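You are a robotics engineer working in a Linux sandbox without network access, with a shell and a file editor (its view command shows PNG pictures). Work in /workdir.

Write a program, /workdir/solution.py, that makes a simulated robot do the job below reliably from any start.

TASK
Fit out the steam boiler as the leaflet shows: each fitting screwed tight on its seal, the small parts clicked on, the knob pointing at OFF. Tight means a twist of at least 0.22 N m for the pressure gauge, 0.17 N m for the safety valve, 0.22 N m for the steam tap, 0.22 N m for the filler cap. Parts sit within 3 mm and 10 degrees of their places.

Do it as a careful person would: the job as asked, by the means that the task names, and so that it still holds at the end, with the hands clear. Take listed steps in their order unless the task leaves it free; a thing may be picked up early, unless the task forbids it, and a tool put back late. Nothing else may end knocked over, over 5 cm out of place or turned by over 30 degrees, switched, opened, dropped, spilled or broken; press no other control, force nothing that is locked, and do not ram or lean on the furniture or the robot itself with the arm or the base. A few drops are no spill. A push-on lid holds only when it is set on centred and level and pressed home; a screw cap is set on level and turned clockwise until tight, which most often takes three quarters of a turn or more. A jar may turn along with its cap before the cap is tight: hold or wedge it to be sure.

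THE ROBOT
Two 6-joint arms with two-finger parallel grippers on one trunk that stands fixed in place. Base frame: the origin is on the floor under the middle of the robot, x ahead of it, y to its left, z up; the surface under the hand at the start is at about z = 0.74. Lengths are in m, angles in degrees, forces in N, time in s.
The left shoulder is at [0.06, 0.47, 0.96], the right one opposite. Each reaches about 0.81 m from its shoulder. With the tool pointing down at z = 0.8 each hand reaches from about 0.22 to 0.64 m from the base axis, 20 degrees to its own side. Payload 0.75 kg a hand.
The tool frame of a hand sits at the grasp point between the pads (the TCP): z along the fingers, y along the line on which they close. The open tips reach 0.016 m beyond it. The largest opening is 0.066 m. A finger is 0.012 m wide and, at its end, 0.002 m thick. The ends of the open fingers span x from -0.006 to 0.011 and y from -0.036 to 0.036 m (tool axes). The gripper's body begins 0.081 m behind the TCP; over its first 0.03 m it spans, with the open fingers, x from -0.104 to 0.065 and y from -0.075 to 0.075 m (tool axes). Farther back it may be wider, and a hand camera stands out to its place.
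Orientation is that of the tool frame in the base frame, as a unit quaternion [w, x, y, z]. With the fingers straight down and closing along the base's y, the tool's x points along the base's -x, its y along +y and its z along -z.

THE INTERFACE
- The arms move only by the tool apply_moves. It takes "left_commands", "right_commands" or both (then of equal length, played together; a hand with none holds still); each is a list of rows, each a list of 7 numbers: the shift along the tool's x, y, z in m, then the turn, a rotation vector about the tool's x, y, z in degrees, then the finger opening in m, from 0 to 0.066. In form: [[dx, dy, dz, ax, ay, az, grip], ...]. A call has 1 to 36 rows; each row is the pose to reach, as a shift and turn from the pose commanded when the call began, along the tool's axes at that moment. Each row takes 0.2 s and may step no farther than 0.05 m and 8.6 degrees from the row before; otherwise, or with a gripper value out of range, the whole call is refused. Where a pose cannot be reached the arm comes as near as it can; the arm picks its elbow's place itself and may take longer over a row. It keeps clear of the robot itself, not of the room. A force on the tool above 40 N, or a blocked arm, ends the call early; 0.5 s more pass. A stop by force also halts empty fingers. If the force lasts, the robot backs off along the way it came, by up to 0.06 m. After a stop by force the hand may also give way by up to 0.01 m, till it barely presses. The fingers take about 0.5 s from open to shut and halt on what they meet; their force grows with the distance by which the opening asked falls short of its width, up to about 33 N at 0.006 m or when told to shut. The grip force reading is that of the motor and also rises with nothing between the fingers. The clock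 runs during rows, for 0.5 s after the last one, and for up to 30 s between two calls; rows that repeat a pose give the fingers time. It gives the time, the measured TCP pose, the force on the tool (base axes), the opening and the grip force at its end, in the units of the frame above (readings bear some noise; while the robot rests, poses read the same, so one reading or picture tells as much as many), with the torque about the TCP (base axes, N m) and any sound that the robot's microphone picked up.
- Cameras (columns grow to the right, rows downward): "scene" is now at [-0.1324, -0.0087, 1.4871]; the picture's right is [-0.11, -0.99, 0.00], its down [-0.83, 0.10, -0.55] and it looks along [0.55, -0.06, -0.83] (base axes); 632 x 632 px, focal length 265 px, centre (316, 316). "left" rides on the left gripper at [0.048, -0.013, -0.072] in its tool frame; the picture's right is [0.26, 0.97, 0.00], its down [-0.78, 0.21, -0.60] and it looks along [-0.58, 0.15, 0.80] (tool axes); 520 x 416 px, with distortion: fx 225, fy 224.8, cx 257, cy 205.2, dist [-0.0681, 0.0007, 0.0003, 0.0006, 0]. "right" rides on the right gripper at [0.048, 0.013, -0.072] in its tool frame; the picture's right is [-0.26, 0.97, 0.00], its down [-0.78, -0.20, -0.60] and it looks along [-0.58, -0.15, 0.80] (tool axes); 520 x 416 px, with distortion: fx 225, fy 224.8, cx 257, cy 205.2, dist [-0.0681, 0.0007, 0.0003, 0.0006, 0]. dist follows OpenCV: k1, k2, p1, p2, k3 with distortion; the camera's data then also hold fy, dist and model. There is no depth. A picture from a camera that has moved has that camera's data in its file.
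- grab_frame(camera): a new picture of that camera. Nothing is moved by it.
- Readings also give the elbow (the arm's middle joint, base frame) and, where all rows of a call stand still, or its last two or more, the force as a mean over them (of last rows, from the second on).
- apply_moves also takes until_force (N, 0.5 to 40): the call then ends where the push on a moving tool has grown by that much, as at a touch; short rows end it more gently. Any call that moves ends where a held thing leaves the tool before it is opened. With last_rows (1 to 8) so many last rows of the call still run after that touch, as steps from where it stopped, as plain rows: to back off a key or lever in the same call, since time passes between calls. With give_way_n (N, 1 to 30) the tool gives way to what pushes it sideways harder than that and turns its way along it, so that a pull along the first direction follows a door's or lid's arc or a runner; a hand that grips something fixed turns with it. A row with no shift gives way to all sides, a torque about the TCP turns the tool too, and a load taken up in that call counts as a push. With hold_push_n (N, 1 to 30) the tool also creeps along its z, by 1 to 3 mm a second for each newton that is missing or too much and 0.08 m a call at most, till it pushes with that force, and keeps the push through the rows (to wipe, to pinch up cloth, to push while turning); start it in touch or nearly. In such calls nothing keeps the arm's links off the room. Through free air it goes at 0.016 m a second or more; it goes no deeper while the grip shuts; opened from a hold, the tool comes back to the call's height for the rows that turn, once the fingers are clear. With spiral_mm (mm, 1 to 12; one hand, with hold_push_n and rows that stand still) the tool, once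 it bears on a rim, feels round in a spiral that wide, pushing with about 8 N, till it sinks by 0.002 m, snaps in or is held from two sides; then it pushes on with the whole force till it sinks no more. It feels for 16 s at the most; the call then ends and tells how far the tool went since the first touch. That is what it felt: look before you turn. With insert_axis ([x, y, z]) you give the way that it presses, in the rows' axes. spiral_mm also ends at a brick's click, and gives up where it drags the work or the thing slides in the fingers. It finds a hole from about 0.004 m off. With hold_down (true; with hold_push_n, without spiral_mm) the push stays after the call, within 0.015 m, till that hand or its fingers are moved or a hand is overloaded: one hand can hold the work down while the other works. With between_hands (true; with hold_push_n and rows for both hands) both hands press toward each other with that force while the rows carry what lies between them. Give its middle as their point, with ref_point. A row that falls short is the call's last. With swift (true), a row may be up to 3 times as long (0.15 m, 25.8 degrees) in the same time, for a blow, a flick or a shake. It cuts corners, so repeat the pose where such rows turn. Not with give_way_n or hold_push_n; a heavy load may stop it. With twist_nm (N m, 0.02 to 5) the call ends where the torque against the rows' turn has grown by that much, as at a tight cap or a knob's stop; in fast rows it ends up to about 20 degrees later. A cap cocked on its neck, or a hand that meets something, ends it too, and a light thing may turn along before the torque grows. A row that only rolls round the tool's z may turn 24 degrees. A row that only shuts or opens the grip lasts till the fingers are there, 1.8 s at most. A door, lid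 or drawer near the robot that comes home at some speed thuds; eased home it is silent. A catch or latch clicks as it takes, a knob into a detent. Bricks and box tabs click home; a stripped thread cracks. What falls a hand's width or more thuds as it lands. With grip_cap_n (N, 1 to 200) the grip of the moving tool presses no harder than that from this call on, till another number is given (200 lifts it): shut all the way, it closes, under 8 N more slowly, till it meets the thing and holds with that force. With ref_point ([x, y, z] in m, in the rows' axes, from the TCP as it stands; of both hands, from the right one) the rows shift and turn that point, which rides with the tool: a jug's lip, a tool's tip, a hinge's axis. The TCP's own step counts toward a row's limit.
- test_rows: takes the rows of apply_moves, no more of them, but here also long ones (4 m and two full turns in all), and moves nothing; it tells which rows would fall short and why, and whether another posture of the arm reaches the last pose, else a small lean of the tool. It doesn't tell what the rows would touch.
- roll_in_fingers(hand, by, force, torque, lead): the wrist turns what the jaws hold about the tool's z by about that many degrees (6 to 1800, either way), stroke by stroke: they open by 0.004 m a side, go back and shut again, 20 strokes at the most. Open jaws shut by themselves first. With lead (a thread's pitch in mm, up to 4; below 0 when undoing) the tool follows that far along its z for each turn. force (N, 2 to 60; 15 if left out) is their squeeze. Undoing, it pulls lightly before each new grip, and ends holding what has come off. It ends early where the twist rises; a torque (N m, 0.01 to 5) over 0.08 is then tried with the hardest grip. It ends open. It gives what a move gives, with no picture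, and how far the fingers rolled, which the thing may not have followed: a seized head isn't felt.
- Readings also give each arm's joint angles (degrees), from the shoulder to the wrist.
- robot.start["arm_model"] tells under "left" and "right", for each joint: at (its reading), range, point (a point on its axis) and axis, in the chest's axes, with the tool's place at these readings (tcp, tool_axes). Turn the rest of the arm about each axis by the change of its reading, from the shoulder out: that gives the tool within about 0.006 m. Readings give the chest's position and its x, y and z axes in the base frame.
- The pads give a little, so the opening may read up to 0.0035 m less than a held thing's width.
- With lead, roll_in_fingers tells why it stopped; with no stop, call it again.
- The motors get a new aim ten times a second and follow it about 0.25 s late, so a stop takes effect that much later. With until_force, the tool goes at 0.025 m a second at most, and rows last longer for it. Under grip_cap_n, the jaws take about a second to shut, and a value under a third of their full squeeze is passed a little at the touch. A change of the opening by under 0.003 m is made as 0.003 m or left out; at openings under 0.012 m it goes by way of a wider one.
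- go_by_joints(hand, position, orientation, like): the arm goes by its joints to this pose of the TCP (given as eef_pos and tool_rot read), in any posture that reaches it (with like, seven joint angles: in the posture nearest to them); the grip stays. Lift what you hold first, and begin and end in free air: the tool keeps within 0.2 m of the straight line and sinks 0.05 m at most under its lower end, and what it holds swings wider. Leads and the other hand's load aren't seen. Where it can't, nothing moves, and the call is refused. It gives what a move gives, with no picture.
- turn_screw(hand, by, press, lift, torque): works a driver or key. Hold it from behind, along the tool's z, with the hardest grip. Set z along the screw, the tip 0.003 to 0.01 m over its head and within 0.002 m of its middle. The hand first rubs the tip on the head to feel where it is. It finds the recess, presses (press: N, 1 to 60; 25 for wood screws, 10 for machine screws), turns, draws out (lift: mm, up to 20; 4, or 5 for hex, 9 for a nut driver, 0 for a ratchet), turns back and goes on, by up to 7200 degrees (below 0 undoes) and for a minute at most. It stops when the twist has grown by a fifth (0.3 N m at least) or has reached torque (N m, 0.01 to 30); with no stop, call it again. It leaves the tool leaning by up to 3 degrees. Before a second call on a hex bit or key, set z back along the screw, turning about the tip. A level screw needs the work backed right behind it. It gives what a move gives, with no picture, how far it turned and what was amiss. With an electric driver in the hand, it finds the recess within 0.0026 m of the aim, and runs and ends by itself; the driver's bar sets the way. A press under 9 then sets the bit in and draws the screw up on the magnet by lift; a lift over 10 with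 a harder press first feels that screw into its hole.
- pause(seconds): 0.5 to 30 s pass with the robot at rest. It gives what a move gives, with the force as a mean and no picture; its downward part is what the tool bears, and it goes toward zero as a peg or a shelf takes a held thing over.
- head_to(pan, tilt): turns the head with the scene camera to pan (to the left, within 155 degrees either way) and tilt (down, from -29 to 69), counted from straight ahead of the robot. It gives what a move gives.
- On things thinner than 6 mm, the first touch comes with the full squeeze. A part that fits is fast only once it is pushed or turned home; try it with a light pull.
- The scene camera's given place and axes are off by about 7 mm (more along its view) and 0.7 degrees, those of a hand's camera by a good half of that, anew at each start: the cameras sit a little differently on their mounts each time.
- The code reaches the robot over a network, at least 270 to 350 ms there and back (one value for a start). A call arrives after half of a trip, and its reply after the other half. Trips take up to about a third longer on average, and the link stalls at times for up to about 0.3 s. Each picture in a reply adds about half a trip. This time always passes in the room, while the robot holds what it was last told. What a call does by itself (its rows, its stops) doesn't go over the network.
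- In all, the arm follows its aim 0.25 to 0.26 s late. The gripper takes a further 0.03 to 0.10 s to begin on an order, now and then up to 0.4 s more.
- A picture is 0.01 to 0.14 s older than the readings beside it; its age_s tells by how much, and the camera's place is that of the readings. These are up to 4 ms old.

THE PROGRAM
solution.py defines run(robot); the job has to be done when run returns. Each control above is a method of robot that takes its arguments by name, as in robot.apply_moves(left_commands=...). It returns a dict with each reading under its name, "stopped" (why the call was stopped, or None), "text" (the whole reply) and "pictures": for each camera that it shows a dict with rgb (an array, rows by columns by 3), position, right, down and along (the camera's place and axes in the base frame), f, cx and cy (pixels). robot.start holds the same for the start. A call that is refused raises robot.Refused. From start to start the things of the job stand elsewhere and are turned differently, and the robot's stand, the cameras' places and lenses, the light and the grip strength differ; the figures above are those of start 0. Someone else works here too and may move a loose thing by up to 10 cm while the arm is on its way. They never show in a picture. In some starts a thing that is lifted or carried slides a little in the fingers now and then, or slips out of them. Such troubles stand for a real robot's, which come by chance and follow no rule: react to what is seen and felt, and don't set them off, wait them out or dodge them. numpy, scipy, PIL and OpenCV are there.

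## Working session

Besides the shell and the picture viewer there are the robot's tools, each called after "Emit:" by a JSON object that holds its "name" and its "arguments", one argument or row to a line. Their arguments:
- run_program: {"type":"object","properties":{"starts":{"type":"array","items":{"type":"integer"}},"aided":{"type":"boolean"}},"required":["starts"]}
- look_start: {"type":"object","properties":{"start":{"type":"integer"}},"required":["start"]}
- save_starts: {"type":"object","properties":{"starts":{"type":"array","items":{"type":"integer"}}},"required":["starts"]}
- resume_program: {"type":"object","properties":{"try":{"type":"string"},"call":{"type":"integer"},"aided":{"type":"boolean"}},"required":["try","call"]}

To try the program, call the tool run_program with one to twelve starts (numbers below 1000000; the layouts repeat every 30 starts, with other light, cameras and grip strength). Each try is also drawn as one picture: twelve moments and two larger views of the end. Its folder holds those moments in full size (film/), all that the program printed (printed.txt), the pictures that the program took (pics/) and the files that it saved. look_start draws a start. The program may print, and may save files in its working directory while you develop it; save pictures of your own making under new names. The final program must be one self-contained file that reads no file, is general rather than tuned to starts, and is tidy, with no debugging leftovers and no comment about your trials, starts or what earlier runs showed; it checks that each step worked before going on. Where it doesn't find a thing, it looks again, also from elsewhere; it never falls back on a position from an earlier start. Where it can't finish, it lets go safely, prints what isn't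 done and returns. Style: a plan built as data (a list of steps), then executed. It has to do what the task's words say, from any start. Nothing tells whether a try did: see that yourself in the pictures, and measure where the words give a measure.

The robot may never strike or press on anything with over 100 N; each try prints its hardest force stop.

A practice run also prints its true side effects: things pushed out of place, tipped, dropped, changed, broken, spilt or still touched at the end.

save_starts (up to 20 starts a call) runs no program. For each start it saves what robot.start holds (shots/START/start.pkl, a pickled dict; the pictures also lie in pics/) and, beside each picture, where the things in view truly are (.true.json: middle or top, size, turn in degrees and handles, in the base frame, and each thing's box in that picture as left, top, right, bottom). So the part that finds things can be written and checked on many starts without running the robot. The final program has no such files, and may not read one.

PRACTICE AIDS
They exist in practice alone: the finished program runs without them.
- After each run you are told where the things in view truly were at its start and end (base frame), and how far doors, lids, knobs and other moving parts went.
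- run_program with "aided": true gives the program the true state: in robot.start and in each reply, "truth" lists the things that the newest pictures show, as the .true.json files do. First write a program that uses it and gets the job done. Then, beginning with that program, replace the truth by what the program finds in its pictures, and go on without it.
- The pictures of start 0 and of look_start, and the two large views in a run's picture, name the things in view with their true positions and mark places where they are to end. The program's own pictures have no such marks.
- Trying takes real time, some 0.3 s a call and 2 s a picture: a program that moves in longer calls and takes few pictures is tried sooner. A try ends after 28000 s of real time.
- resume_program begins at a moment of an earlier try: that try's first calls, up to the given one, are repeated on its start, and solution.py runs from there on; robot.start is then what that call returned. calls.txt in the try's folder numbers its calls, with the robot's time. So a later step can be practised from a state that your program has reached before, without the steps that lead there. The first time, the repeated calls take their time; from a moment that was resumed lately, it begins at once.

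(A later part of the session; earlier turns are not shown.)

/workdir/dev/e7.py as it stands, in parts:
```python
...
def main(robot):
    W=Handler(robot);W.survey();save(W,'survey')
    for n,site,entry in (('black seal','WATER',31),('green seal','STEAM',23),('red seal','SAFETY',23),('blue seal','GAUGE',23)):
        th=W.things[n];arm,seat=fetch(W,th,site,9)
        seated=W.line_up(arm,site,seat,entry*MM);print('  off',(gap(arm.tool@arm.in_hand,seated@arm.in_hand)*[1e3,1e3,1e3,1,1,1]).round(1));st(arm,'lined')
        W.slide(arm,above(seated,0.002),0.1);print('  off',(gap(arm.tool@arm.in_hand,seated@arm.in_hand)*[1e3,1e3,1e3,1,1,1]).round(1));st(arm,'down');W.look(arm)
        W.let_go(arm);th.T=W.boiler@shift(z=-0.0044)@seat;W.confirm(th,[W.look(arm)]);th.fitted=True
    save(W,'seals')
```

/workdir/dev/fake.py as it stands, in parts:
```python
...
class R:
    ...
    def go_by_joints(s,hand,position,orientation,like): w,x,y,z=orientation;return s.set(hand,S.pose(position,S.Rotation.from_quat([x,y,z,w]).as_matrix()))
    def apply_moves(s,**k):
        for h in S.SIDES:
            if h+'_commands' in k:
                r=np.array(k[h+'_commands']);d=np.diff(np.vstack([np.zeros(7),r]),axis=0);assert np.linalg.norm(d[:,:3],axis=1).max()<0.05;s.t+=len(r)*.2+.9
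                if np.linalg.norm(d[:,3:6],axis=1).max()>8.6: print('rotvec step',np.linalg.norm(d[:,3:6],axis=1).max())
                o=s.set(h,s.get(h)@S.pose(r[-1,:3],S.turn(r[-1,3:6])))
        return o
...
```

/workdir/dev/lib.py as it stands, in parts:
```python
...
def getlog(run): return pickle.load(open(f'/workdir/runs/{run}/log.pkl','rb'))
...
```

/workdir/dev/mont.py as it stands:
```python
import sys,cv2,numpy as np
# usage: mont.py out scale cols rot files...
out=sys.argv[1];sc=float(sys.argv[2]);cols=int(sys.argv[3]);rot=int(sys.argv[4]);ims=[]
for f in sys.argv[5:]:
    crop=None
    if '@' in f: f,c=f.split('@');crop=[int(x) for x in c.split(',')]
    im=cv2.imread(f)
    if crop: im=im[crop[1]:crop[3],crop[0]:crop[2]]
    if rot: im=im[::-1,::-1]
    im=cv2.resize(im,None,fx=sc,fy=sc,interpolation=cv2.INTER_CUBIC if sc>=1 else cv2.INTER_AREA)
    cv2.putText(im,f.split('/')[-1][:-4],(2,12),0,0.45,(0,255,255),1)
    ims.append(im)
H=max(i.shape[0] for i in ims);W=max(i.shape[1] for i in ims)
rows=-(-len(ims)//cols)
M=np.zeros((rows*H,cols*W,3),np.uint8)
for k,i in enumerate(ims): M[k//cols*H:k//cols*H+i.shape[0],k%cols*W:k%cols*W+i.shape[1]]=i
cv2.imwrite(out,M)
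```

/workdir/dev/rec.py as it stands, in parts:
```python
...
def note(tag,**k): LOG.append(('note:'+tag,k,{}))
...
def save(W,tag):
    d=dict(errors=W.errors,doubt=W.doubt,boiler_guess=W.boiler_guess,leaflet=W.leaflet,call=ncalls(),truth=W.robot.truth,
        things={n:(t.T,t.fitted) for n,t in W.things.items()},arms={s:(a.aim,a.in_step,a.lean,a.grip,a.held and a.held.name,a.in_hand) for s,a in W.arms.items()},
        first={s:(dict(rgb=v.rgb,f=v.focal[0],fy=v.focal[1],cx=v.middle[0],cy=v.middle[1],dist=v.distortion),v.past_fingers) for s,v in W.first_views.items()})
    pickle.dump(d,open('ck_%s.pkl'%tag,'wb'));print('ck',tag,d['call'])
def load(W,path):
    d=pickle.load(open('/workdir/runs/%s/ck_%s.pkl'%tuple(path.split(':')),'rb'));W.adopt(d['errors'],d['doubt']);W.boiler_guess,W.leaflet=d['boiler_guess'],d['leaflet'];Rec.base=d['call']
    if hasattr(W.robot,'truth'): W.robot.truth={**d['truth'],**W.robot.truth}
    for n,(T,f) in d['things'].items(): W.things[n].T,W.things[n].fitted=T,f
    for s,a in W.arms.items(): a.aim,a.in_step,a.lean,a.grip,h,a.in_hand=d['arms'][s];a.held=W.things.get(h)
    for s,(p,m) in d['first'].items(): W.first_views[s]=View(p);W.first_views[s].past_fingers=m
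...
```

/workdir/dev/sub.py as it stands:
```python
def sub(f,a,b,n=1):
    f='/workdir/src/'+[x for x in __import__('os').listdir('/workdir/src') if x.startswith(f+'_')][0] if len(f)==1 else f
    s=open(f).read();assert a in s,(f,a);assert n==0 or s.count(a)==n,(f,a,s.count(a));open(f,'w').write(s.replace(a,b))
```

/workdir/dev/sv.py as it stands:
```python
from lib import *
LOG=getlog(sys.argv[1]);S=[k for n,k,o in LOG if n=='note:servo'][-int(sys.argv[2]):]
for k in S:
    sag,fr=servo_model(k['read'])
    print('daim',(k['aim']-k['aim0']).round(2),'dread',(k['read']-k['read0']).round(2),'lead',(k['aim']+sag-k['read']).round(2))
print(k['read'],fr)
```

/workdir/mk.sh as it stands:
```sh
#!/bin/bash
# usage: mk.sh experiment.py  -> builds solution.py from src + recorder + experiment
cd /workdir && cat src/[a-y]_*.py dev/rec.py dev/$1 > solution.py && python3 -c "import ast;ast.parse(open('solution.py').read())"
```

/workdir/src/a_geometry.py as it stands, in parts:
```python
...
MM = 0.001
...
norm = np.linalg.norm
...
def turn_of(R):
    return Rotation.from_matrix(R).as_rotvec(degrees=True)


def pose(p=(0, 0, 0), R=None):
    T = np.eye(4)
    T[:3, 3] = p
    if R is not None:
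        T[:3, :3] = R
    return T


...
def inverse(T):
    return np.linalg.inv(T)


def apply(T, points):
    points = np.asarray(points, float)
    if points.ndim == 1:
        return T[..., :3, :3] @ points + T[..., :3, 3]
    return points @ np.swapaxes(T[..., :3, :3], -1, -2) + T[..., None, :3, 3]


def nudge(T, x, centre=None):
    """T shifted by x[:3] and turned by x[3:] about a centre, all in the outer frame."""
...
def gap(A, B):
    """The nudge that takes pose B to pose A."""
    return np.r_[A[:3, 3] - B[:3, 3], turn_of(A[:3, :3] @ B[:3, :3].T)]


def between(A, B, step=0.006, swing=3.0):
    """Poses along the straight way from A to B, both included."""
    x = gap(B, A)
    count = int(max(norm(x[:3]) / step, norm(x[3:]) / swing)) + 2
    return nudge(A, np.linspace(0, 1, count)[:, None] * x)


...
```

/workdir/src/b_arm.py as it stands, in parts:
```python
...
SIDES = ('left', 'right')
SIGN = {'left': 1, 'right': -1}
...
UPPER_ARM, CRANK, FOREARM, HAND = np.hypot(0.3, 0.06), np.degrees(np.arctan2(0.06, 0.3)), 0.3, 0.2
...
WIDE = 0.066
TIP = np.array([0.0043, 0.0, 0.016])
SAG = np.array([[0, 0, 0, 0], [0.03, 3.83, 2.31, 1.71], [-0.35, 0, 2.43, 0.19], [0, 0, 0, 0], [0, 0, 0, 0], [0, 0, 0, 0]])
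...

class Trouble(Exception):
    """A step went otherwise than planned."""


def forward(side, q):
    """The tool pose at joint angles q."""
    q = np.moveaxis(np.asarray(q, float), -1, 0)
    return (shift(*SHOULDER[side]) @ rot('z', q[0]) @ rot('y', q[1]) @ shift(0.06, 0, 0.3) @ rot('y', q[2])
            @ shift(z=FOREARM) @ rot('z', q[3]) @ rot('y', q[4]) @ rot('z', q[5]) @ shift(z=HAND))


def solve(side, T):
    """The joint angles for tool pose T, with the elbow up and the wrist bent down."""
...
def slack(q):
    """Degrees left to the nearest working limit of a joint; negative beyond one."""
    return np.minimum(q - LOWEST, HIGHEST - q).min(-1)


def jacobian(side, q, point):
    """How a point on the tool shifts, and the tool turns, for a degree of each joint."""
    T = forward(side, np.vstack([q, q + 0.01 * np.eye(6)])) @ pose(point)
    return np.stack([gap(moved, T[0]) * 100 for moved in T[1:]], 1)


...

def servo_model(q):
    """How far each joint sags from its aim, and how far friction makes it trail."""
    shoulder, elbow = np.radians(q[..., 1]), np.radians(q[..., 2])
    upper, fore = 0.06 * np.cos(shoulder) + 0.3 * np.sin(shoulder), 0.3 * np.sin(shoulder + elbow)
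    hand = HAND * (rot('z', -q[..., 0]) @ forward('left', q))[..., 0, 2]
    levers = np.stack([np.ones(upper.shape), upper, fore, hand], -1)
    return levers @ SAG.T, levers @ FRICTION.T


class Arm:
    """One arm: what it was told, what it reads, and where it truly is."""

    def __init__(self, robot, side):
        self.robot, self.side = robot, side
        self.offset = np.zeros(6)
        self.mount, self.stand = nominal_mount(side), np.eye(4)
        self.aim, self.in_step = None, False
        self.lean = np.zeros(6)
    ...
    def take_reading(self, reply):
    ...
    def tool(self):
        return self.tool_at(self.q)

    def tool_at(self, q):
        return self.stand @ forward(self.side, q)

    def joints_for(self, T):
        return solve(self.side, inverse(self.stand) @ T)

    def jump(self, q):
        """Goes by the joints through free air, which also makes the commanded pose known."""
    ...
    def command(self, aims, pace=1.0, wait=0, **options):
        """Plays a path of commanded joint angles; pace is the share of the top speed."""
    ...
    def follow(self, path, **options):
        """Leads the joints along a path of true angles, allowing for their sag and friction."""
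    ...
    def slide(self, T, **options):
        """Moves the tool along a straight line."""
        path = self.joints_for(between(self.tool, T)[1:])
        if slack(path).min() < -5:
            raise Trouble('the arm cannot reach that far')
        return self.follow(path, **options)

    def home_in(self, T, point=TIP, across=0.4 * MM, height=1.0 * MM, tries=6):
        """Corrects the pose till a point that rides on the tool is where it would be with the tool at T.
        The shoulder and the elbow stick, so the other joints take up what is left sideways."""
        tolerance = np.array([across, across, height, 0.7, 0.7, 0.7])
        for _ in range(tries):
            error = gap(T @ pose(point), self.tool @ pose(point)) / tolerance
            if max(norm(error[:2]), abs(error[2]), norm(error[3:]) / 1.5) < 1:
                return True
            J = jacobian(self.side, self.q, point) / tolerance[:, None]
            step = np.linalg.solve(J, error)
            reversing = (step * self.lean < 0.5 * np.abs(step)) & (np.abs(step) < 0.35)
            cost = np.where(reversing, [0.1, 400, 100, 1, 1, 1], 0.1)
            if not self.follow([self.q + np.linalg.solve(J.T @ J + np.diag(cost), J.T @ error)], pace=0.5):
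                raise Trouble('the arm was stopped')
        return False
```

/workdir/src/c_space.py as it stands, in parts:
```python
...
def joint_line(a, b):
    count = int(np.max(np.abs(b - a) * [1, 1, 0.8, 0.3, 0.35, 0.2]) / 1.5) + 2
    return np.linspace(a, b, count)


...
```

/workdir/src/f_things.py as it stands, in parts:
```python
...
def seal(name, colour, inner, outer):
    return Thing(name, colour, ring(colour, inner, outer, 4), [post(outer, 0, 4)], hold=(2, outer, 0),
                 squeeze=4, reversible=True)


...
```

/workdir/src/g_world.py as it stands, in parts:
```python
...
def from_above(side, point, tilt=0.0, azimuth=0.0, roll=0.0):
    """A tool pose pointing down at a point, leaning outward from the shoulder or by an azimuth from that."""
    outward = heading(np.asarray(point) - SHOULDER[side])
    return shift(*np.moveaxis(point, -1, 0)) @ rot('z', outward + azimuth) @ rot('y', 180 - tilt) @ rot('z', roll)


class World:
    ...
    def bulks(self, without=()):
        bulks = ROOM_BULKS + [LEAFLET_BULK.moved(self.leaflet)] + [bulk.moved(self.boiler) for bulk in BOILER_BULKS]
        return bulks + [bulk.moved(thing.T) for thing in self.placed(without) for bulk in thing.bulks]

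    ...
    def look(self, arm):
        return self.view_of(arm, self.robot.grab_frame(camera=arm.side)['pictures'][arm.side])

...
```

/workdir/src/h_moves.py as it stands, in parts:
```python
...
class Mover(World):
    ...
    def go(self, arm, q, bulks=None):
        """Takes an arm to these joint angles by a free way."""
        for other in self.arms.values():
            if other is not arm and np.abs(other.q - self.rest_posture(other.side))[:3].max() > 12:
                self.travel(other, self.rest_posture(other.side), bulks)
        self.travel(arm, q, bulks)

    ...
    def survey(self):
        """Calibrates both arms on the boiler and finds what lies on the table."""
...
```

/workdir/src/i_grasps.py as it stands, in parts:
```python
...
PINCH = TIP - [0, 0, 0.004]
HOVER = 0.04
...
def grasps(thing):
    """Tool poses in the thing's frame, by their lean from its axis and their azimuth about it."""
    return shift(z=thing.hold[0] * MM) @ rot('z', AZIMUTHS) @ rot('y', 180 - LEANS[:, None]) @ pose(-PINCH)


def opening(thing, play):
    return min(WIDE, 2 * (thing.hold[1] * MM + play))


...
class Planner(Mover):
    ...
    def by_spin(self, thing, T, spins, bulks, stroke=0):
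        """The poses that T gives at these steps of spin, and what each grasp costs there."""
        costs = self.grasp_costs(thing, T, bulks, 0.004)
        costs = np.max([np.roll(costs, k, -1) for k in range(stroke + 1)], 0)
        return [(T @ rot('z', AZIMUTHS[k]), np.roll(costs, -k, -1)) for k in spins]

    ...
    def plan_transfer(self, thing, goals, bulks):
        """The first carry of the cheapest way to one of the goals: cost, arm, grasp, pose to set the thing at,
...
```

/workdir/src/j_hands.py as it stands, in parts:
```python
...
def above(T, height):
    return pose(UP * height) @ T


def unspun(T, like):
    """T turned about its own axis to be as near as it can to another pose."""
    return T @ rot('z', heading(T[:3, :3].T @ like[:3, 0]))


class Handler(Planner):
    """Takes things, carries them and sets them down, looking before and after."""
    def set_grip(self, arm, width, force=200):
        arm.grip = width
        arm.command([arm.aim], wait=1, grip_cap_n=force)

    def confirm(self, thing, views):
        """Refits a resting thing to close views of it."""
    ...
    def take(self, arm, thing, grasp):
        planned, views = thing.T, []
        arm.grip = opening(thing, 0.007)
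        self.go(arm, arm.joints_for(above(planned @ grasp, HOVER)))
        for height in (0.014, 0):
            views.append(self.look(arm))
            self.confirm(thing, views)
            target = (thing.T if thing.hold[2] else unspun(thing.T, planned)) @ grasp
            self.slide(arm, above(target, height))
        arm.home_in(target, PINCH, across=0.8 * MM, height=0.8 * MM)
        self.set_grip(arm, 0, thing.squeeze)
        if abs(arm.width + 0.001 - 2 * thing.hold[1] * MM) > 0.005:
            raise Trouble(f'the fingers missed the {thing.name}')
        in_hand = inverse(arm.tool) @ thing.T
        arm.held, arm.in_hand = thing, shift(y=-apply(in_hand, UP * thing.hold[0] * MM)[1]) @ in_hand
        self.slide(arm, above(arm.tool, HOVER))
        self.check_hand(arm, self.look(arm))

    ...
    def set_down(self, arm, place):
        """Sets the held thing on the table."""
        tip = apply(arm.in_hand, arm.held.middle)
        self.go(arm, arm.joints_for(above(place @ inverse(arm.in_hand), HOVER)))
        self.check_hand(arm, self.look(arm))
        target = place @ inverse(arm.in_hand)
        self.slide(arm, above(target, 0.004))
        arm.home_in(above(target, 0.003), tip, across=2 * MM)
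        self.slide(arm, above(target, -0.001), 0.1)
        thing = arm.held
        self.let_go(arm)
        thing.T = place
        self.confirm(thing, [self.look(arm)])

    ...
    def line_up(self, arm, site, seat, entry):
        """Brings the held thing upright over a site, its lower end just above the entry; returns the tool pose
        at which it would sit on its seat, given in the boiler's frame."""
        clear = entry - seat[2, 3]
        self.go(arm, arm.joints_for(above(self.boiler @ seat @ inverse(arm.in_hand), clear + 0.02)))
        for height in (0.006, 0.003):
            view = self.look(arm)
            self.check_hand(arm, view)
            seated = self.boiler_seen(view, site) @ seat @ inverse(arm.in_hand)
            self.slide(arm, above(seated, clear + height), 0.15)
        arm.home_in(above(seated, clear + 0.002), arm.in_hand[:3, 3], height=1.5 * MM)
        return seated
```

```bash
cd /workdir/dev; cat > t21.py <<'EOF'
from lib import *
LOG=getlog('011_start0');X=[k for n,k,o in LOG if n=='note:x']
Ls=[]
for tag in ('only1','only2','only3','only4','only5'):
    x=[k for k in X if k['tag_']==tag];L=np.array([k['aim']+servo_model(k['read'])[0]-k['read'] for k in x]);Ls+=[(L.T*100).round().astype(int),np.full((6,1),999)]
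print(np.hstack(Ls[:6]));print(np.hstack(Ls[6:]))
LOG=getlog('014_start0');X=[k for n,k,o in LOG if n=='note:x'];Ls=[]
for tag in ('r1','r16'):
    x=[k for k in X if k['tag_']==tag];L=np.array([k['aim']+servo_model(k['read'])[0]-k['read'] for k in x]);Ls+=[(L.T*100).round().astype(int),np.full((6,1),999)]
print(np.hstack(Ls))
# joint-angle readings vs pose readings
D=np.array([np.array(o['right_joint angles'])[[0,1,3,4,5,6]]-solve('right',pose(o['right_eef_pos'],Rotation.from_quat(np.roll(o['right_tool_rot'],-1)).as_matrix())) for n,k,o in LOG if 'right_joint angles' in o][5:]);print(D.mean(0),D.std(0))
print([o['right_tool_rot'] for n,k,o in LOG if 'right_tool_rot' in o][30])
EOF
python3 t21.py
```

```text
[[  11    8    5    1   -4   -3   -6   -7  999    2    8   -2   -3   -5    0   -2   -2  999   -3   -5   -7   -3   -3   -3   -3   -4  999]
 [-131 -122 -138 -128 -147 -134 -134 -152  999 -136 -140 -135 -132 -131 -125 -124 -113  999  -98  -96  -96 -100 -100  -99 -102 -102  999]
 [  55   63   58   81   74   81   66   67  999   95  117  102  113  106  103  100   82  999   39   32   39   46   39   37   48   47  999]
 [   1  -26  -20   10   16   20   22    0  999   -7  -27   -9  -15  -15  -27  -22  -18  999   31   10    0   10   -9   20   11   44  999]
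 [ -22  -34  -32  -68  -59  -73  -50  -58  999  -18  -40  -41  -47  -49  -42  -39  -27  999  -47  -36  -42  -53  -40  -37  -56  -55  999]
 [  -3    0   -6  -23  -27  -39  -38  -45  999    3   29    8   -2   -9    2   -5   -8  999    6    5    5   18    3    8  -16  -29  999]]
[[  -3   -7   -7   -1   -1   -3   -3   -1  999    2    7    7    1    2    1   -3   -3  999]
 [-126 -126 -126 -120 -120 -125 -125 -119  999 -123 -127 -127 -123 -128 -126 -119 -119  999]
 [  84   80   80   75   75   85   85   67  999   60   69   69   61   73   71   67   67  999]
 [   2   -4   -4  -19  -19  -15  -15  -19  999   33  -16  -16   17   14   15   22   22  999]
 [ -33  -58  -28  -58  -28  -64  -34  -32  999   25  -38  -38  -28  -69  -68  -55  -55  999]
 [   5  -11  -11    8    8    4    4   16  999    8   24   54   11   -8   21  -15   15  999]]
[[   8  -11  -10  -11   -8  -10   -2    0    0    0    0   -2  999    1    0    0    6    1    1    2    0    0   -3   -3   -3  999]
 [  91   89   91   85   83   83   81   89   82   92   83   81  999   82   85   85   85   85   84   82   79   84   81   84   83  999]
 [ 124   82   79   82   53   39   36   65   56   47   23   48  999   50   65   72   62   73   59   57   75   49   72   67   64  999]
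 [  -6   11   -1    0   15   11    6   -7   -3   -3   -3    6  999   -3    1    5   -2    0    0   -4    1   -3    2    2    2  999]
 [-100  -71  -67  -65  -63  -60  -56  -51  -61  -62  -29  -67  999  -55  -60  -57  -58  -69  -54  -63  -65  -56  -64  -62  -58  999]
 [  15  -22  -20  -21  -25  -25   -4    7    1    2    2   -4  999    2    4    2   11    5    5    3    3    2    1    1    1  999]]
[ 0.    0.12 -0.12 -0.    0.03 -0.01] [0.03 0.05 0.08 0.05 0.09 0.07]
[0.143, -0.336, 0.929, 0.052]
```

```bash
cd /workdir; cat > dev/e10.py <<'EOF'
def main(robot):
    A={s:Arm(robot,s) for s in SIDES}
    for s in SIDES: A[s].jump(solve(s,from_above(s,np.array([0.30,0.42*SIGN[s],1.06]))))
    a=A['right'];rng=np.random.default_rng(2);P=pose(TIP)
    def rows(T,n,grip=WIDE,**k):
        q=solve('right',T);aims=np.linspace(a.aim,q,n+1)[1:];st=inverse(forward('right',a.aim))@forward('right',aims)
        a.take_reading(robot.apply_moves(right_commands=np.round(np.c_[st[:,:3,3],turn_of(st[:,:3,:3]),np.broadcast_to(grip,n)],9).tolist(),**k));a.aim=q
    def gj(T):
        q=solve('right',T);x,y,z,w=Rotation.from_matrix(T[:3,:3]).as_quat()
        a.take_reading(robot.go_by_joints(hand='right',position=T[:3,3].tolist(),orientation=[w,x,y,z],like=np.insert(q,2,0).tolist()));a.aim=q
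    def rec(tag,T): note('x',tag_=tag,e=gap(a.tool@P,T@P),aim=a.aim.copy(),read=a.read.copy())
    for i in range(5):
        while True:
            T=from_above('right',np.array([rng.uniform(.35,.58),rng.uniform(-.4,0),.93]),rng.uniform(0,50),rng.uniform(-40,40),rng.uniform(-150,150))
            if slack(solve('right',T))>3 and slack(solve('right',above(T,.06)))>0: break
        a.follow(joint_line(a.q,solve('right',above(T,.05))))
        for tag,f in (('r16',lambda:rows(T,16)),('gj',lambda:gj(T))):
            for k in range(6): rows(above(T,.045),2);f();rec(tag,T)
        for tag,f in (('fgj',gj),('frow',lambda U:rows(U,1)),('fuf',lambda U:rows(U,1,until_force=30)),('fswift',lambda U:rows(U,1,swift=True))):
            rows(above(T,.06),2);gj(above(T,.02));rec(tag,T)
            for h in range(7):
                e=gap(T@P,a.tool@P);e[2]=-0.002;e[:2]*=.7;e[3:]*=.3
                f(nudge(forward('right',a.aim)@P,e)@inverse(P));rec(tag,T)
EOF
./mk.sh e10.py; cat > dev/t24.py <<'EOF'
from lib import *
LOG=getlog(sys.argv[1]);X=[k for n,k,o in LOG if n=='note:x'];S=np.array([1e3]*3+[1]*3)
for tag in('r16','gj'):
    E=np.array([k['e']*S for k in X if k['tag_']==tag]).reshape(5,-1,6);L=np.array([k['aim']-k['read'] for k in X if k['tag_']==tag]).reshape(5,-1,6);print(tag);print(np.c_[E.std(1)[:,:3],L.std(1)])
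for tag in('fgj','frow','fuf','fswift'):
    E=np.array([k['e']*S for k in X if k['tag_']==tag]).reshape(5,-1,6);print(tag);print(norm(E[...,:2],axis=2).round(1))
EOF
```

```text
(no output)
```

Emit:
{"name": "run_program", "arguments": {
  "starts": [0]
}}

```text
start 0: the program ran to its end; ended at 456 s after 307 calls; force stops 0; side effects: none; picture: runs/016_start0/film.png
truly, at the start (base frame, m): blue seal middle [0.454, 0.379, 0.764], turned -118.0 degrees; red seal middle [0.421, 0.317, 0.764], turned -118.0 degrees; green seal middle [0.52, 0.344, 0.764], turned -118.0 degrees; black seal middle [0.487, 0.282, 0.764], turned -118.0 degrees; strainer middle [0.291, 0.23, 0.759], turned 105.0 degrees; pressure gauge middle [0.568, -0.437, 0.762], turned 49.0 degrees; safety valve middle [0.642, -0.297, 0.753], turned 118.0 degrees; steam tap middle [0.306, -0.402, 0.751], turned 27.0 degrees; filler cap middle [0.57, -0.311, 0.773], turned 96.0 degrees; red handwheel middle [0.374, -0.261, 0.748], turned -95.0 degrees; green lamp lens middle [0.317, -0.006, 0.748], turned -40.0 degrees; heat knob middle [0.69, -0.181, 0.75], turned -176.0 degrees; blue outlet stopper middle [0.388, -0.465, 0.75], turned -123.0 degrees; stopper stand middle [0.305, -0.205, 0.75], turned -90.0 degrees; seal board middle [0.473, 0.329, 0.754], turned -118.0 degrees
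truly, at the end (base frame, m): blue seal middle [0.454, 0.379, 0.764], turned -118.0 degrees; red seal middle [0.421, 0.317, 0.764], turned -118.0 degrees; green seal middle [0.52, 0.344, 0.764], turned -118.0 degrees; black seal middle [0.487, 0.282, 0.764], turned -118.0 degrees; strainer middle [0.291, 0.23, 0.759], turned 105.0 degrees; pressure gauge middle [0.568, -0.437, 0.762], turned 49.0 degrees; steam tap middle [0.306, -0.402, 0.751], turned 27.0 degrees; filler cap middle [0.57, -0.311, 0.773], turned 96.0 degrees; red handwheel middle [0.374, -0.261, 0.748], turned -95.0 degrees; green lamp lens middle [0.317, -0.006, 0.748], turned -40.0 degrees; heat knob middle [0.69, -0.181, 0.75], turned -176.0 degrees; blue outlet stopper middle [0.388, -0.465, 0.75], turned -123.0 degrees; stopper stand middle [0.305, -0.205, 0.75], turned -90.0 degrees; fitting board middle [0.5, -0.305, 0.75], turned -90.0 degrees; seal board middle [0.473, 0.329, 0.754], turned -118.0 degrees
```

```bash
cd /workdir/dev; python3 t24.py 016_start0
```

```text
r16
[[0.36 0.34 0.35 0.07 0.09 0.05 0.14 0.18 0.17]
 [0.21 0.4  0.24 0.05 0.04 0.06 0.04 0.04 0.05]
 [0.41 0.22 0.28 0.02 0.06 0.07 0.03 0.09 0.09]
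 [0.31 0.41 0.88 0.01 0.09 0.29 0.16 0.24 0.13]
 [0.41 0.66 0.35 0.03 0.06 0.1  0.27 0.19 0.33]]
gj
[[0.19 0.43 0.18 0.06 0.02 0.07 0.16 0.03 0.2 ]
 [0.29 0.23 0.41 0.03 0.02 0.09 0.04 0.05 0.08]
 [0.16 0.09 0.17 0.02 0.04 0.07 0.04 0.08 0.1 ]
 [0.07 0.13 0.31 0.01 0.03 0.11 0.02 0.12 0.01]
 [0.48 0.38 0.26 0.07 0.06 0.09 0.1  0.04 0.11]]
fgj
[[0.7 1.2 1.4 0.8 0.7 0.7 0.4 0.5]
 [1.3 0.9 0.8 0.4 0.4 0.6 0.8 0.5]
 [1.1 0.7 0.3 0.7 0.6 0.4 0.4 0.2]
 [1.3 1.1 1.3 0.3 0.4 0.9 0.7 0.9]
 [1.1 0.6 0.6 1.3 0.8 0.3 0.8 0.4]]
frow
[[0.8 1.  0.1 0.1 0.1 0.2 0.4 0.5]
 [1.6 1.1 0.6 0.4 0.7 0.9 0.9 1.1]
 [1.7 0.5 0.4 0.6 0.4 0.9 0.5 0.5]
 [1.7 1.1 0.6 0.4 0.4 0.4 0.4 0.4]
 [1.1 1.3 0.7 0.9 0.2 0.3 0.7 0.6]]
fuf
[[1.2 0.7 0.6 0.2 0.5 0.5 0.1 1. ]
 [1.6 1.1 0.7 1.1 0.7 0.9 0.6 0.3]
 [1.1 1.2 1.  1.2 0.3 0.1 0.2 0.7]
 [1.8 0.5 0.8 1.4 0.6 0.  0.5 0.2]
 [1.9 1.1 0.1 2.2 0.9 0.9 0.6 0.5]]
fswift
[[1.  1.3 0.4 0.4 0.5 0.3 0.3 1. ]
 [1.9 0.6 0.5 0.7 0.3 0.9 0.8 0.9]
 [1.3 0.6 0.6 0.4 0.4 0.5 0.7 0.3]
 [2.  2.  1.  0.6 0.7 0.2 0.6 0.4]
 [1.4 1.4 0.6 0.9 1.  1.4 0.9 0.6]]
```

```bash
cd /workdir/dev; cat > t26.py <<'EOF'
from lib import *
def levers(q):
    sh,el=np.radians(q[...,1]),np.radians(q[...,2]);upper,fore=0.06*np.cos(sh)+0.3*np.sin(sh),0.3*np.sin(sh+el)
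    T=forward('left',q[...,None,:]+np.vstack([np.zeros(6),0.01*np.eye(6)]));dz=-(T[...,1:,2,:3]-T[...,:1,2,:3])*np.degrees(100)*HAND
    return upper,fore,dz[...,2],dz[...,0]
rows=[]
for run in sorted(glob.glob('/workdir/runs/01[1-9]_*/log.pkl')+glob.glob('/workdir/runs/0[2-9]*/log.pkl')):
    for n,k,o in pickle.load(open(run,'rb')):
        if n=='note:servo' and k['ok'] and len(k['aims'])>3 and k.get('free',True):
            A=np.vstack([k['aim0'],k['aims']]);d=np.zeros(6)
            for j in range(6):
                back=A[-1,j]-A[::-1,j];i=np.argmax(np.abs(back)>[1,4,2.5,2,2,2][j]);mono=np.all(np.diff(back[:i+1])*np.sign(back[i])>-0.05)
                d[j]=np.sign(back[i]) if i and mono else 0
            rows.append(np.r_[k['read'],k['aim']-k['read'],d,k['held']])
R_=np.array(rows);q,lead,d=R_[:,:6],R_[:,6:12],R_[:,12:18];u,f,hz,hx=levers(q);one=np.ones(len(q));print(len(q))
for j in range(6):
    F={0:[],1:[one,u,f,hz[:,1],hx[:,1]],2:[one,f,hz[:,2],hx[:,2]],3:[hz[:,3],hx[:,3]],4:[one,hz[:,4],hx[:,4]],5:[hx[:,5]]}[j]
    s0=servo_model(q)[0][:,j];G=[d[:,j]]+([d[:,j]*np.abs(s0-SAG[j,0])] if j in(1,2) else [d[:,j]*np.abs(hz[:,j])] if j in(3,4) else [])
    X=np.array([-x for x in F]+G).T;m=d[:,j]!=0;w=np.ones(m.sum())
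    for _ in range(5):
        c=np.linalg.lstsq(X[m]*w[:,None],lead[m,j]*w,rcond=None)[0];r=lead[m,j]-X[m]@c;w=1/np.sqrt(1+(r/.3)**2)
    print(j,m.sum(),'sag',c[:len(F)],'fric',c[len(F):],'mad',round(1.48*np.median(np.abs(r)),2),'sd',r.std().round(2))
EOF
python3 t26.py
```

```text
256
0 222 sag [] fric [0.18] mad 0.12 sd 0.17
1 227 sag [ 0.39  3.25  1.27  0.8  -0.13] fric [0.54 0.45] mad 0.18 sd 0.24
2 245 sag [-0.47  2.92  0.6  -0.24] fric [-0.21  1.06] mad 0.32 sd 0.37
3 226 sag [ 2.46 -0.56] fric [ 0.24 -0.06] mad 0.19 sd 0.27
4 251 sag [-0.01  0.7   0.21] fric [0.27 0.78] mad 0.28 sd 0.28
5 237 sag [-0.3] fric [0.32] mad 0.26 sd 0.37
```

```bash
cd /workdir/dev; cat > t27.py <<'EOF'
from lib import *
exec(open('t26.py').read().split('rows=[]')[0].split('\n',1)[1])
rows=[]
for run in sorted(glob.glob('/workdir/runs/01[1-6]_*/log.pkl')):
    last=None
    for n,k,o in pickle.load(open(run,'rb')):
        if 'right_eef_pos' in o: last=o
        if (n=='note:servo' and k['ok']) or n in('note:step','note:x'):
            h=k.get('h','right');J=jacobian(h,k['read'],np.zeros(3));J[:3]*=180/np.pi
            rows.append(np.r_[k['read'],k['aim']-k['read'],J.T@np.r_[last[h+'_contact_force'],last[h+'_ft_torque']],'012' in run])
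R_=np.array(rows);q,lead,tau=R_[:,:6],R_[:,6:12],R_[:,12:18];u,f,hz,hx=levers(q);one=np.ones(len(q));print(len(q))
for j in range(6):
    F={0:[],1:[u,f,hz[:,1],hx[:,1]],2:[f,hz[:,2],hx[:,2]],3:[hz[:,3],hx[:,3]],4:[hz[:,4],hx[:,4]],5:[hx[:,5]]}[j]
    X=np.array([-x for x in F]+[-tau[:,j],one]).T;w=np.ones(len(q))
    for _ in range(5):
        c=np.linalg.lstsq(X*w[:,None],lead[:,j]*w,rcond=None)[0];r=lead[:,j]-X@c;w=1/np.sqrt(1+(r/.15)**2)
    print(j,'sag',c[:len(F)],'deg/Nm, const',c[len(F):].round(3),'K',round(57.3/c[-2]),'mad',round(1.48*np.median(np.abs(r)),2),'sd',r.std().round(2),'tau sd',tau[:,j].std().round(2),'corr',np.corrcoef(X[:,-2],lead[:,j]-X[:,:-2]@c[:-2])[0,1].round(2))
EOF
python3 t27.py
```

```text
1209
0 sag [] deg/Nm, const [ 0.07 -0.01] K 887 mad 0.1 sd 0.13 tau sd 0.75 corr 0.3
1 sag [ 1.72 13.2   6.36 -1.29] deg/Nm, const [0.35 3.25] K 165 mad 0.48 sd 0.73 tau sd 1.74 corr 0.55
2 sag [-1.08 -0.55  0.18] deg/Nm, const [ 0.1  -0.56] K 568 mad 0.25 sd 0.33 tau sd 2.76 corr 0.69
3 sag [ 3.94 -0.09] deg/Nm, const [0.08 0.01] K 705 mad 0.22 sd 0.26 tau sd 0.26 corr 0.04
4 sag [ 1.84 -0.2 ] deg/Nm, const [ 0.   -0.17] K 21099 mad 0.3 sd 0.39 tau sd 1.96 corr -0.02
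5 sag [-0.63] deg/Nm, const [ 0.38 -0.02] K 149 mad 0.27 sd 0.32 tau sd 0.06 corr 0.02
```

```bash
cd /workdir/dev; sed -i "s|J.T@np.r_\[last\[h+'_contact_force'\],last\[h+'_ft_torque'\]\]|(J[:3].T@last[h+'_contact_force'])[:3],(J[3:].T@last[h+'_ft_torque'])[3:]|" t27.py; python3 t27.py
```

```text
1209
0 sag [] deg/Nm, const [ 0.06 -0.01] K 925 mad 0.1 sd 0.13 tau sd 0.78 corr 0.3
1 sag [ 1.55 14.51  6.55 -1.32] deg/Nm, const [0.33 3.54] K 176 mad 0.44 sd 0.73 tau sd 1.99 corr 0.57
2 sag [-0.93 -0.42  0.21] deg/Nm, const [ 0.1  -0.53] K 590 mad 0.25 sd 0.34 tau sd 2.85 corr 0.68
3 sag [ 2.94 -0.03] deg/Nm, const [0.91 0.01] K 63 mad 0.21 sd 0.25 tau sd 0.1 corr 0.38
4 sag [ 1.74 -0.25] deg/Nm, const [ 0.56 -0.04] K 103 mad 0.27 sd 0.35 tau sd 0.34 corr 0.45
5 sag [-0.63] deg/Nm, const [ 0.38 -0.02] K 149 mad 0.27 sd 0.32 tau sd 0.06 corr 0.02
```

```bash
cd /workdir/dev; python3 - <<'EOF'
from sub import sub
s=open('../src/b_arm.py').read()
a=s.index("SAG = ");b=s.index("\n\nclass Trouble")
s=s[:a]+s[b+1:]
a=s.index("def servo_model");b=s.index("class Arm:")
s=s[:a]+'''def servo_model(q):
    """How far each joint sags from its aim, and how far friction makes it trail."""
    _, shoulder, elbow, roll, pitch, _ = np.moveaxis(np.radians(q), -1, 0)
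    sine, cosine = np.sin(shoulder + elbow), np.cos(shoulder + elbow)
    upper, fore, one = 0.06 * np.cos(shoulder) + 0.3 * np.sin(shoulder), 0.3 * sine, np.ones(np.shape(roll))
    hand = HAND * (sine * np.cos(pitch) + cosine * np.sin(pitch) * np.cos(roll))
    sag = [0 * one, 0.03 + 3.83 * upper + 2.31 * fore + 1.71 * hand, -0.35 + 2.43 * fore + 0.19 * hand,
           -2.7 * HAND * sine * np.sin(pitch) * np.sin(roll), 1.2 * hand, 0 * one]
    friction = [0.12 * one, 0.5 + 1.46 * upper + 1.36 * fore + 0.51 * hand, 0.05 + 1.68 * fore - 1.92 * hand,
                0.2 * one, 0.3 * one, 0.25 * one]
    return np.stack(sag, -1), np.stack(friction, -1)


'''+s[b:]
a=s.index("    def home_in")
s=s[:a]+'''    def nudge(self, x, point, **options):
        """Shifts and turns the commanded pose by x about a point that rides on the tool."""
        aim = self.tool_at(self.aim)
        return self.command(self.joints_for(between(aim, nudge(aim, x, apply(aim, point)))[1:]), **options)

    def home_in(self, T, point, across=0.6 * MM, tries=10):
        """Comes down on T in small steps, which keeps the sticking joints sliding one way, and takes out at
        each step what a point on the tool is off sideways."""
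        for _ in range(tries):
            error = gap(T @ pose(point), self.tool @ pose(point))
            if error[2] > -1.0 * MM and norm(error[:2]) < across:
                return True
            step = error * [0.6, 0.6, 0, 0.4, 0.4, 0.4]
            step[2] = np.clip(0.65 * error[2], -3.5 * MM, 0)
            if not self.nudge(step, point):
                raise Trouble(f'the {self.side} arm was stopped')
        return False
'''
open('../src/b_arm.py','w').write(s)
sub('j',"for height in (0.014, 0):","for height in (0.016, 0.008):")
sub('j',"self.slide(arm, above(target, height))\n        arm.home_in(target, PINCH, across=0.8 * MM, height=0.8 * MM)","self.slide(arm, above(target, height), 0.1)\n        arm.home_in(target, PINCH, 0.8 * MM)")
sub('j',"        self.slide(arm, above(arm.tool, HOVER))\n        self.check_hand","        self.slide(arm, above(arm.tool, HOVER), 0.12)\n        self.check_hand")
sub('j',"""        self.slide(arm, above(target, 0.004))
        arm.home_in(above(target, 0.003), tip, across=2 * MM)
        self.slide(arm, above(target, -0.001), 0.1)
""","""        self.slide(arm, above(target, 0.008), 0.15)
        arm.home_in(above(target, -0.0005), tip, 3 * MM, tries=6)
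""")
sub('j',"clear + 0.02)))\n        for height in (0.006, 0.003):","clear + 0.035)))\n        for height in (0.016, 0.008):")
sub('j',"self.slide(arm, above(seated, clear + height), 0.15)\n        arm.home_in(above(seated, clear + 0.002), arm.in_hand[:3, 3], height=1.5 * MM)","self.slide(arm, above(seated, clear + height), 0.1)\n        arm.home_in(above(seated, clear + 0.0015), arm.in_hand[:3, 3])")
sub('f',"squeeze=4,","squeeze=10,")
s=open('e7.py').read()
s=s.replace("W.survey();save(W,'survey')","load(W,'013_start0:survey')").replace("W.slide(arm,above(seated,0.002),0.1);","arm.nudge([0,0,-0.005,0,0,0],TIP,pace=.05);arm.home_in(above(seated,0.002),arm.in_hand[:3,3],3*MM,5);")
open('e7.py','w').write(s)
EOF
cd ..; ./mk.sh e7.py
```

```text
(no output)
```

Emit:
{"name": "resume_program", "arguments": {
  "try": "013_start0",
  "call": 52,
  "aided": true
}}

```text
start 0: the program ran to its end; ended at 157 s after 12 calls; force stops 0; side effects: none; picture: runs/017_start0/film.png
truly, at the start (base frame, m): blue seal middle [0.454, 0.379, 0.764], turned -118.0 degrees; red seal middle [0.421, 0.317, 0.764], turned -118.0 degrees; green seal middle [0.52, 0.344, 0.764], turned -118.0 degrees; black seal middle [0.487, 0.282, 0.764], turned -118.0 degrees; strainer middle [0.291, 0.23, 0.759], turned 105.0 degrees; pressure gauge middle [0.568, -0.437, 0.762], turned 49.0 degrees; safety valve middle [0.642, -0.297, 0.753], turned 118.0 degrees; steam tap middle [0.306, -0.402, 0.751], turned 27.0 degrees; filler cap middle [0.57, -0.311, 0.773], turned 96.0 degrees; red handwheel middle [0.374, -0.261, 0.748], turned -95.0 degrees; green lamp lens middle [0.317, -0.006, 0.748], turned -40.0 degrees; heat knob middle [0.69, -0.181, 0.75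], turned -176.0 degrees; blue outlet stopper middle [0.388, -0.465, 0.75], turned -123.0 degrees; stopper stand middle [0.305, -0.205, 0.75], turned -90.0 degrees; seal board middle [0.473, 0.329, 0.754], turned -118.0 degrees
truly, at the end (base frame, m): blue seal middle [0.452, 0.38, 0.764], turned -118.0 degrees; red seal middle [0.419, 0.318, 0.764], turned -118.0 degrees; green seal middle [0.518, 0.345, 0.764], turned -118.0 degrees; black seal middle [0.485, 0.283, 0.764], turned -116.0 degrees; strainer middle [0.291, 0.23, 0.759], turned 105.0 degrees; pressure gauge middle [0.568, -0.437, 0.762], turned 49.0 degrees; safety valve middle [0.642, -0.297, 0.753], turned 118.0 degrees; steam tap middle [0.306, -0.402, 0.751], turned 27.0 degrees; filler cap middle [0.57, -0.311, 0.773], turned 96.0 degrees; red handwheel middle [0.374, -0.261, 0.748], turned -95.0 degrees; red lamp lens middle [0.598, 0.043, 0.748], turned 179.0 degrees; green lamp lens middle [0.317, -0.006, 0.748], turned -40.0 degrees; heat knob middle [0.69, -0.181, 0.75], turned -176.0 degrees; blue outlet stopper middle [0.388, -0.465, 0.75], turned -123.0 degrees; seal board middle [0.471, 0.33, 0.754], turned -118.0 degrees; leaflet middle [0.787, 0.07, 0.873], turned -85.0 degrees
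black seal cost 0.7 left final True tilts 0 0 cpu 0.3
 #1 confirm 0.65 black seal d=[-0.   0.   0.   0.   0.   2.2] tilt 0.1 (0)
 #2 confirm 0.57 black seal d=[-0.2  0.1 -0.4  0.1  0.1  0.6] tilt 0.2 (0)
!! apply_moves 156.9 stopped in row 9 (left hand): the held thing left the tool; the commanded pose is now the measured one ['stopped in row 9 (left hand): the held thing left the tool; the commanded pose is now the measured one']
Traceback (most recent call last):
  File "solution.py", line 1496, in run
    try: main(Rec(robot))
         ~~~~^^^^^^^^^^^^
  File "solution.py", line 1544, in main
    th=W.things[n];arm,seat=fetch(W,th,site,9)
                            ~~~~~^^^^^^^^^^^^^
  File "solution.py", line 1538, in fetch
    W.take(arm,th,grasp);st(arm,'taken')
    ~~~~~~^^^^^^^^^^^^^^
  File "solution.py", line 1411, in take
    self.slide(arm, above(arm.tool, HOVER), 0.12)
    ~~~~~~~~~~^^^^^^^^^^^^^^^^^^^^^^^^^^^^^^^^^^^
  File "solution.py", line 1416, in slide
    raise Trouble(f'the {arm.side} arm was stopped')
<run_path>.Trouble: the left arm was stopped
```

```bash
cd /workdir/dev; TH="black seal,seal board" python3 show.py 017_start0 5; python3 sv.py 017_start0 3; python3 mont.py m.png 1.2 2 1 $(ls ../runs/017_start0/pics/*_left.png | tail -2)
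```

```text
5 grab_ l t0.0  |black  [0.487, 0.282, 0.764] yaw -118.0 tilt 0 |seal b [0.473, 0.329, 0.754] yaw -118.0 tilt 0
6 apply l t147.0 rows 2 last [ 2.7 -1.6  7.2  0.1  0.2 -0.3 65.6] {} p [487.6 277.7 785.5] w 66.1 g 0.1 F [-4.  2.  4.] M [0.09 0.46 0.03]  |black  [0.487, 0.282, 0.764] yaw -118.0 tilt 0 |seal b [0.473, 0.329, 0.754] yaw -118.0 tilt 0
7 apply l t148.1 rows 1 last [ 0.4 -0.2  3.5 -0.  -0.1  0.1 65.6] {} p [488.6 277.1 783.4] w 66.1 g 0.0 F [ 2. -2.  6.] M [0.12 0.43 0.02]  |black  [0.487, 0.282, 0.764] yaw -118.0 tilt 0 |seal b [0.473, 0.329, 0.754] yaw -118.0 tilt 0
8 apply l t149.1 rows 1 last [ 0.8 -0.8  3.5  0.1 -0.   0.1 65.6] {} p [488.7 277.5 779.4] w 66.1 g 0.2 F [ 4. -1.  5.] M [ 0.14  0.4  -0.03]  |black  [0.487, 0.282, 0.764] yaw -118.0 tilt 0 |seal b [0.473, 0.329, 0.754] yaw -118.0 tilt 0
9 apply l t150.2 rows 1 last [ 0.6 -0.8  1.7  0.1 -0.   0.  65.6] {} p [487.4 278.  777.9] w 66.1 g 0.1 F [ 1. -1.  5.] M [ 0.16  0.41 -0.02]  |black  [0.487, 0.282, 0.764] yaw -118.0 tilt 0 |seal b [0.473, 0.329, 0.754] yaw -118.0 tilt 0
10 apply l t151.2 rows 1 last [ 0.2 -0.   0.7  0.1  0.   0.  65.6] {} p [486.8 277.8 776.3] w 66.1 g 0.1 F [-4.  0.  4.] M [-0.04 -0.3   0.  ]  |black  [0.487, 0.282, 0.764] yaw -118.0 tilt 0 |seal b [0.473, 0.329, 0.754] yaw -118.0 tilt 0
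11 apply l t153.7 rows 2 last [ 0.  0.  0. -0.  0.  0.  0.] {'grip_cap_n': 10} p [487.  278.6 776. ] w 50.8 g 7.9 F [ 4. -2.  6.] M [ 0.25  0.37 -0.02]  |black  [0.487, 0.282, 0.764] yaw -118.0 tilt 0 |seal b [0.473, 0.329, 0.754] yaw -118.0 tilt 0
12 apply l t156.9 rows 12 last [ -6.    6.2 -59.3  -1.9  -1.1   0.3   0. ] {} p [486.3 278.2 798.1] w 26.6 g 0.0 F [-2.  0.  0.] M [ 0.01 -0.24  0.03] stopped in row 9 (left hand): the held thing left the tool; the commanded pose is now the measured one |black  [0.485, 0.283, 0.764] yaw -116.0 tilt 0 |seal b [0.471, 0.33, 0.754] yaw -118.0 tilt 0
daim [ 0.04  0.13 -0.08 -0.06  0.07  0.12] dread [ 0.04  0.16  0.07 -0.29 -0.15  0.31] lead [ 0.18  1.3  -0.06 -0.05  0.1   0.12]
daim [0. 0. 0. 0. 0. 0.] dread [ 0.19  0.06 -0.04 -0.28  0.08  0.45] lead [-0.01  1.24 -0.02  0.23  0.02 -0.33]
daim [-0.05 -2.11 -0.52 -0.14  3.58  0.26] dread [-0.06 -2.33 -0.76  0.07  3.6  -0.07] lead [0.   1.44 0.24 0.02 0.   0.  ]
[-23.25  34.95  90.41  -2.8   54.19  66.43] [0.12 1.16 0.46 0.2  0.3  0.25]
```

View /workdir/dev/m.png

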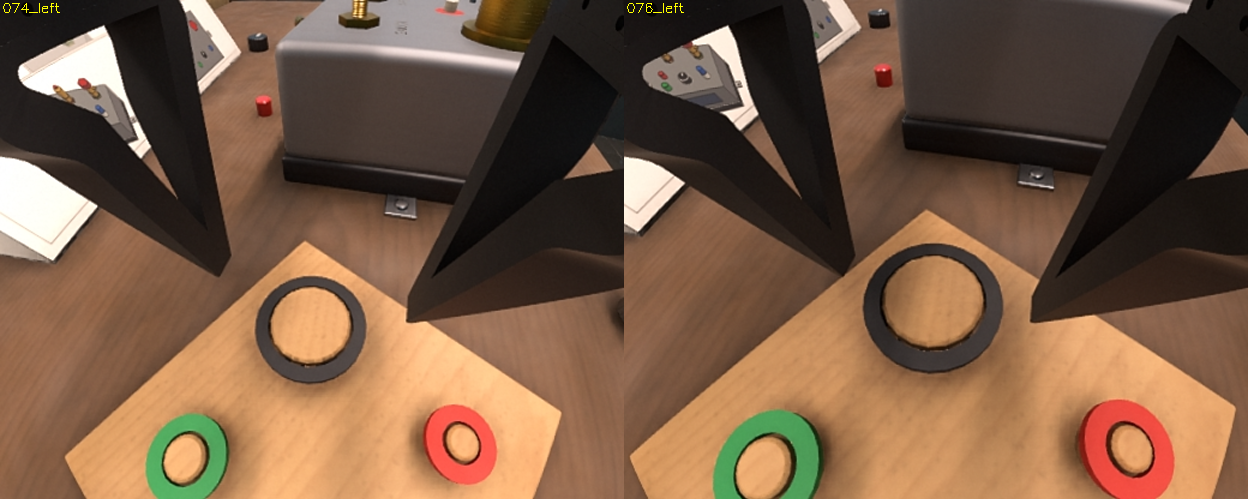

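```bash
cd /workdir; cat > dev/e11.py <<'EOF'
def main(robot):
    W=Handler(robot);load(W,'013_start0:survey');arm=W.arms['left']
    for n in ('black seal','red seal'):
        th=W.things[n];grasp=grasps(th)[18,0];g=W.by_spin(th,above(th.T,.05),[0],[]);cost,arm,grasp,place,final=W.plan_transfer(th,g,W.bulks([th]))
        planned, views = th.T, []
        arm.grip = opening(th, 0.007);W.go(arm, arm.joints_for(above(planned @ grasp, HOVER)))
        for height in (0.016, 0.008):
            views.append(W.look(arm));W.confirm(th, views);target = unspun(th.T, planned) @ grasp;W.slide(arm, above(target, height), 0.1)
        arm.home_in(target, PINCH, 0.8 * MM);W.look(arm);W.set_grip(arm,0,12);W.look(arm);T=arm.tool
        for h in (.004,.008,.012,.018,.03):
            if not arm.slide(above(T,h),pace=.12): break
            W.look(arm);print(n,h,(arm.tool-T)[:3,3]*1e3,arm.width,robot.truth[n]['centre'],robot.truth[n]['tilt'],robot.truth['seal board']['centre'],robot.truth['seal board']['tilt'])
        W.look(arm)
        if not arm.in_step: arm.slide(above(arm.tool,.03))
        else:
            for f in (20,33): W.set_grip(arm,0,f);print(f,arm.width,arm.squeeze)
            arm.slide(above(T,.008),pace=.12);W.set_grip(arm,WIDE);arm.slide(above(T,.05))
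EOF
./mk.sh e11.py
```

```text
(no output)
```

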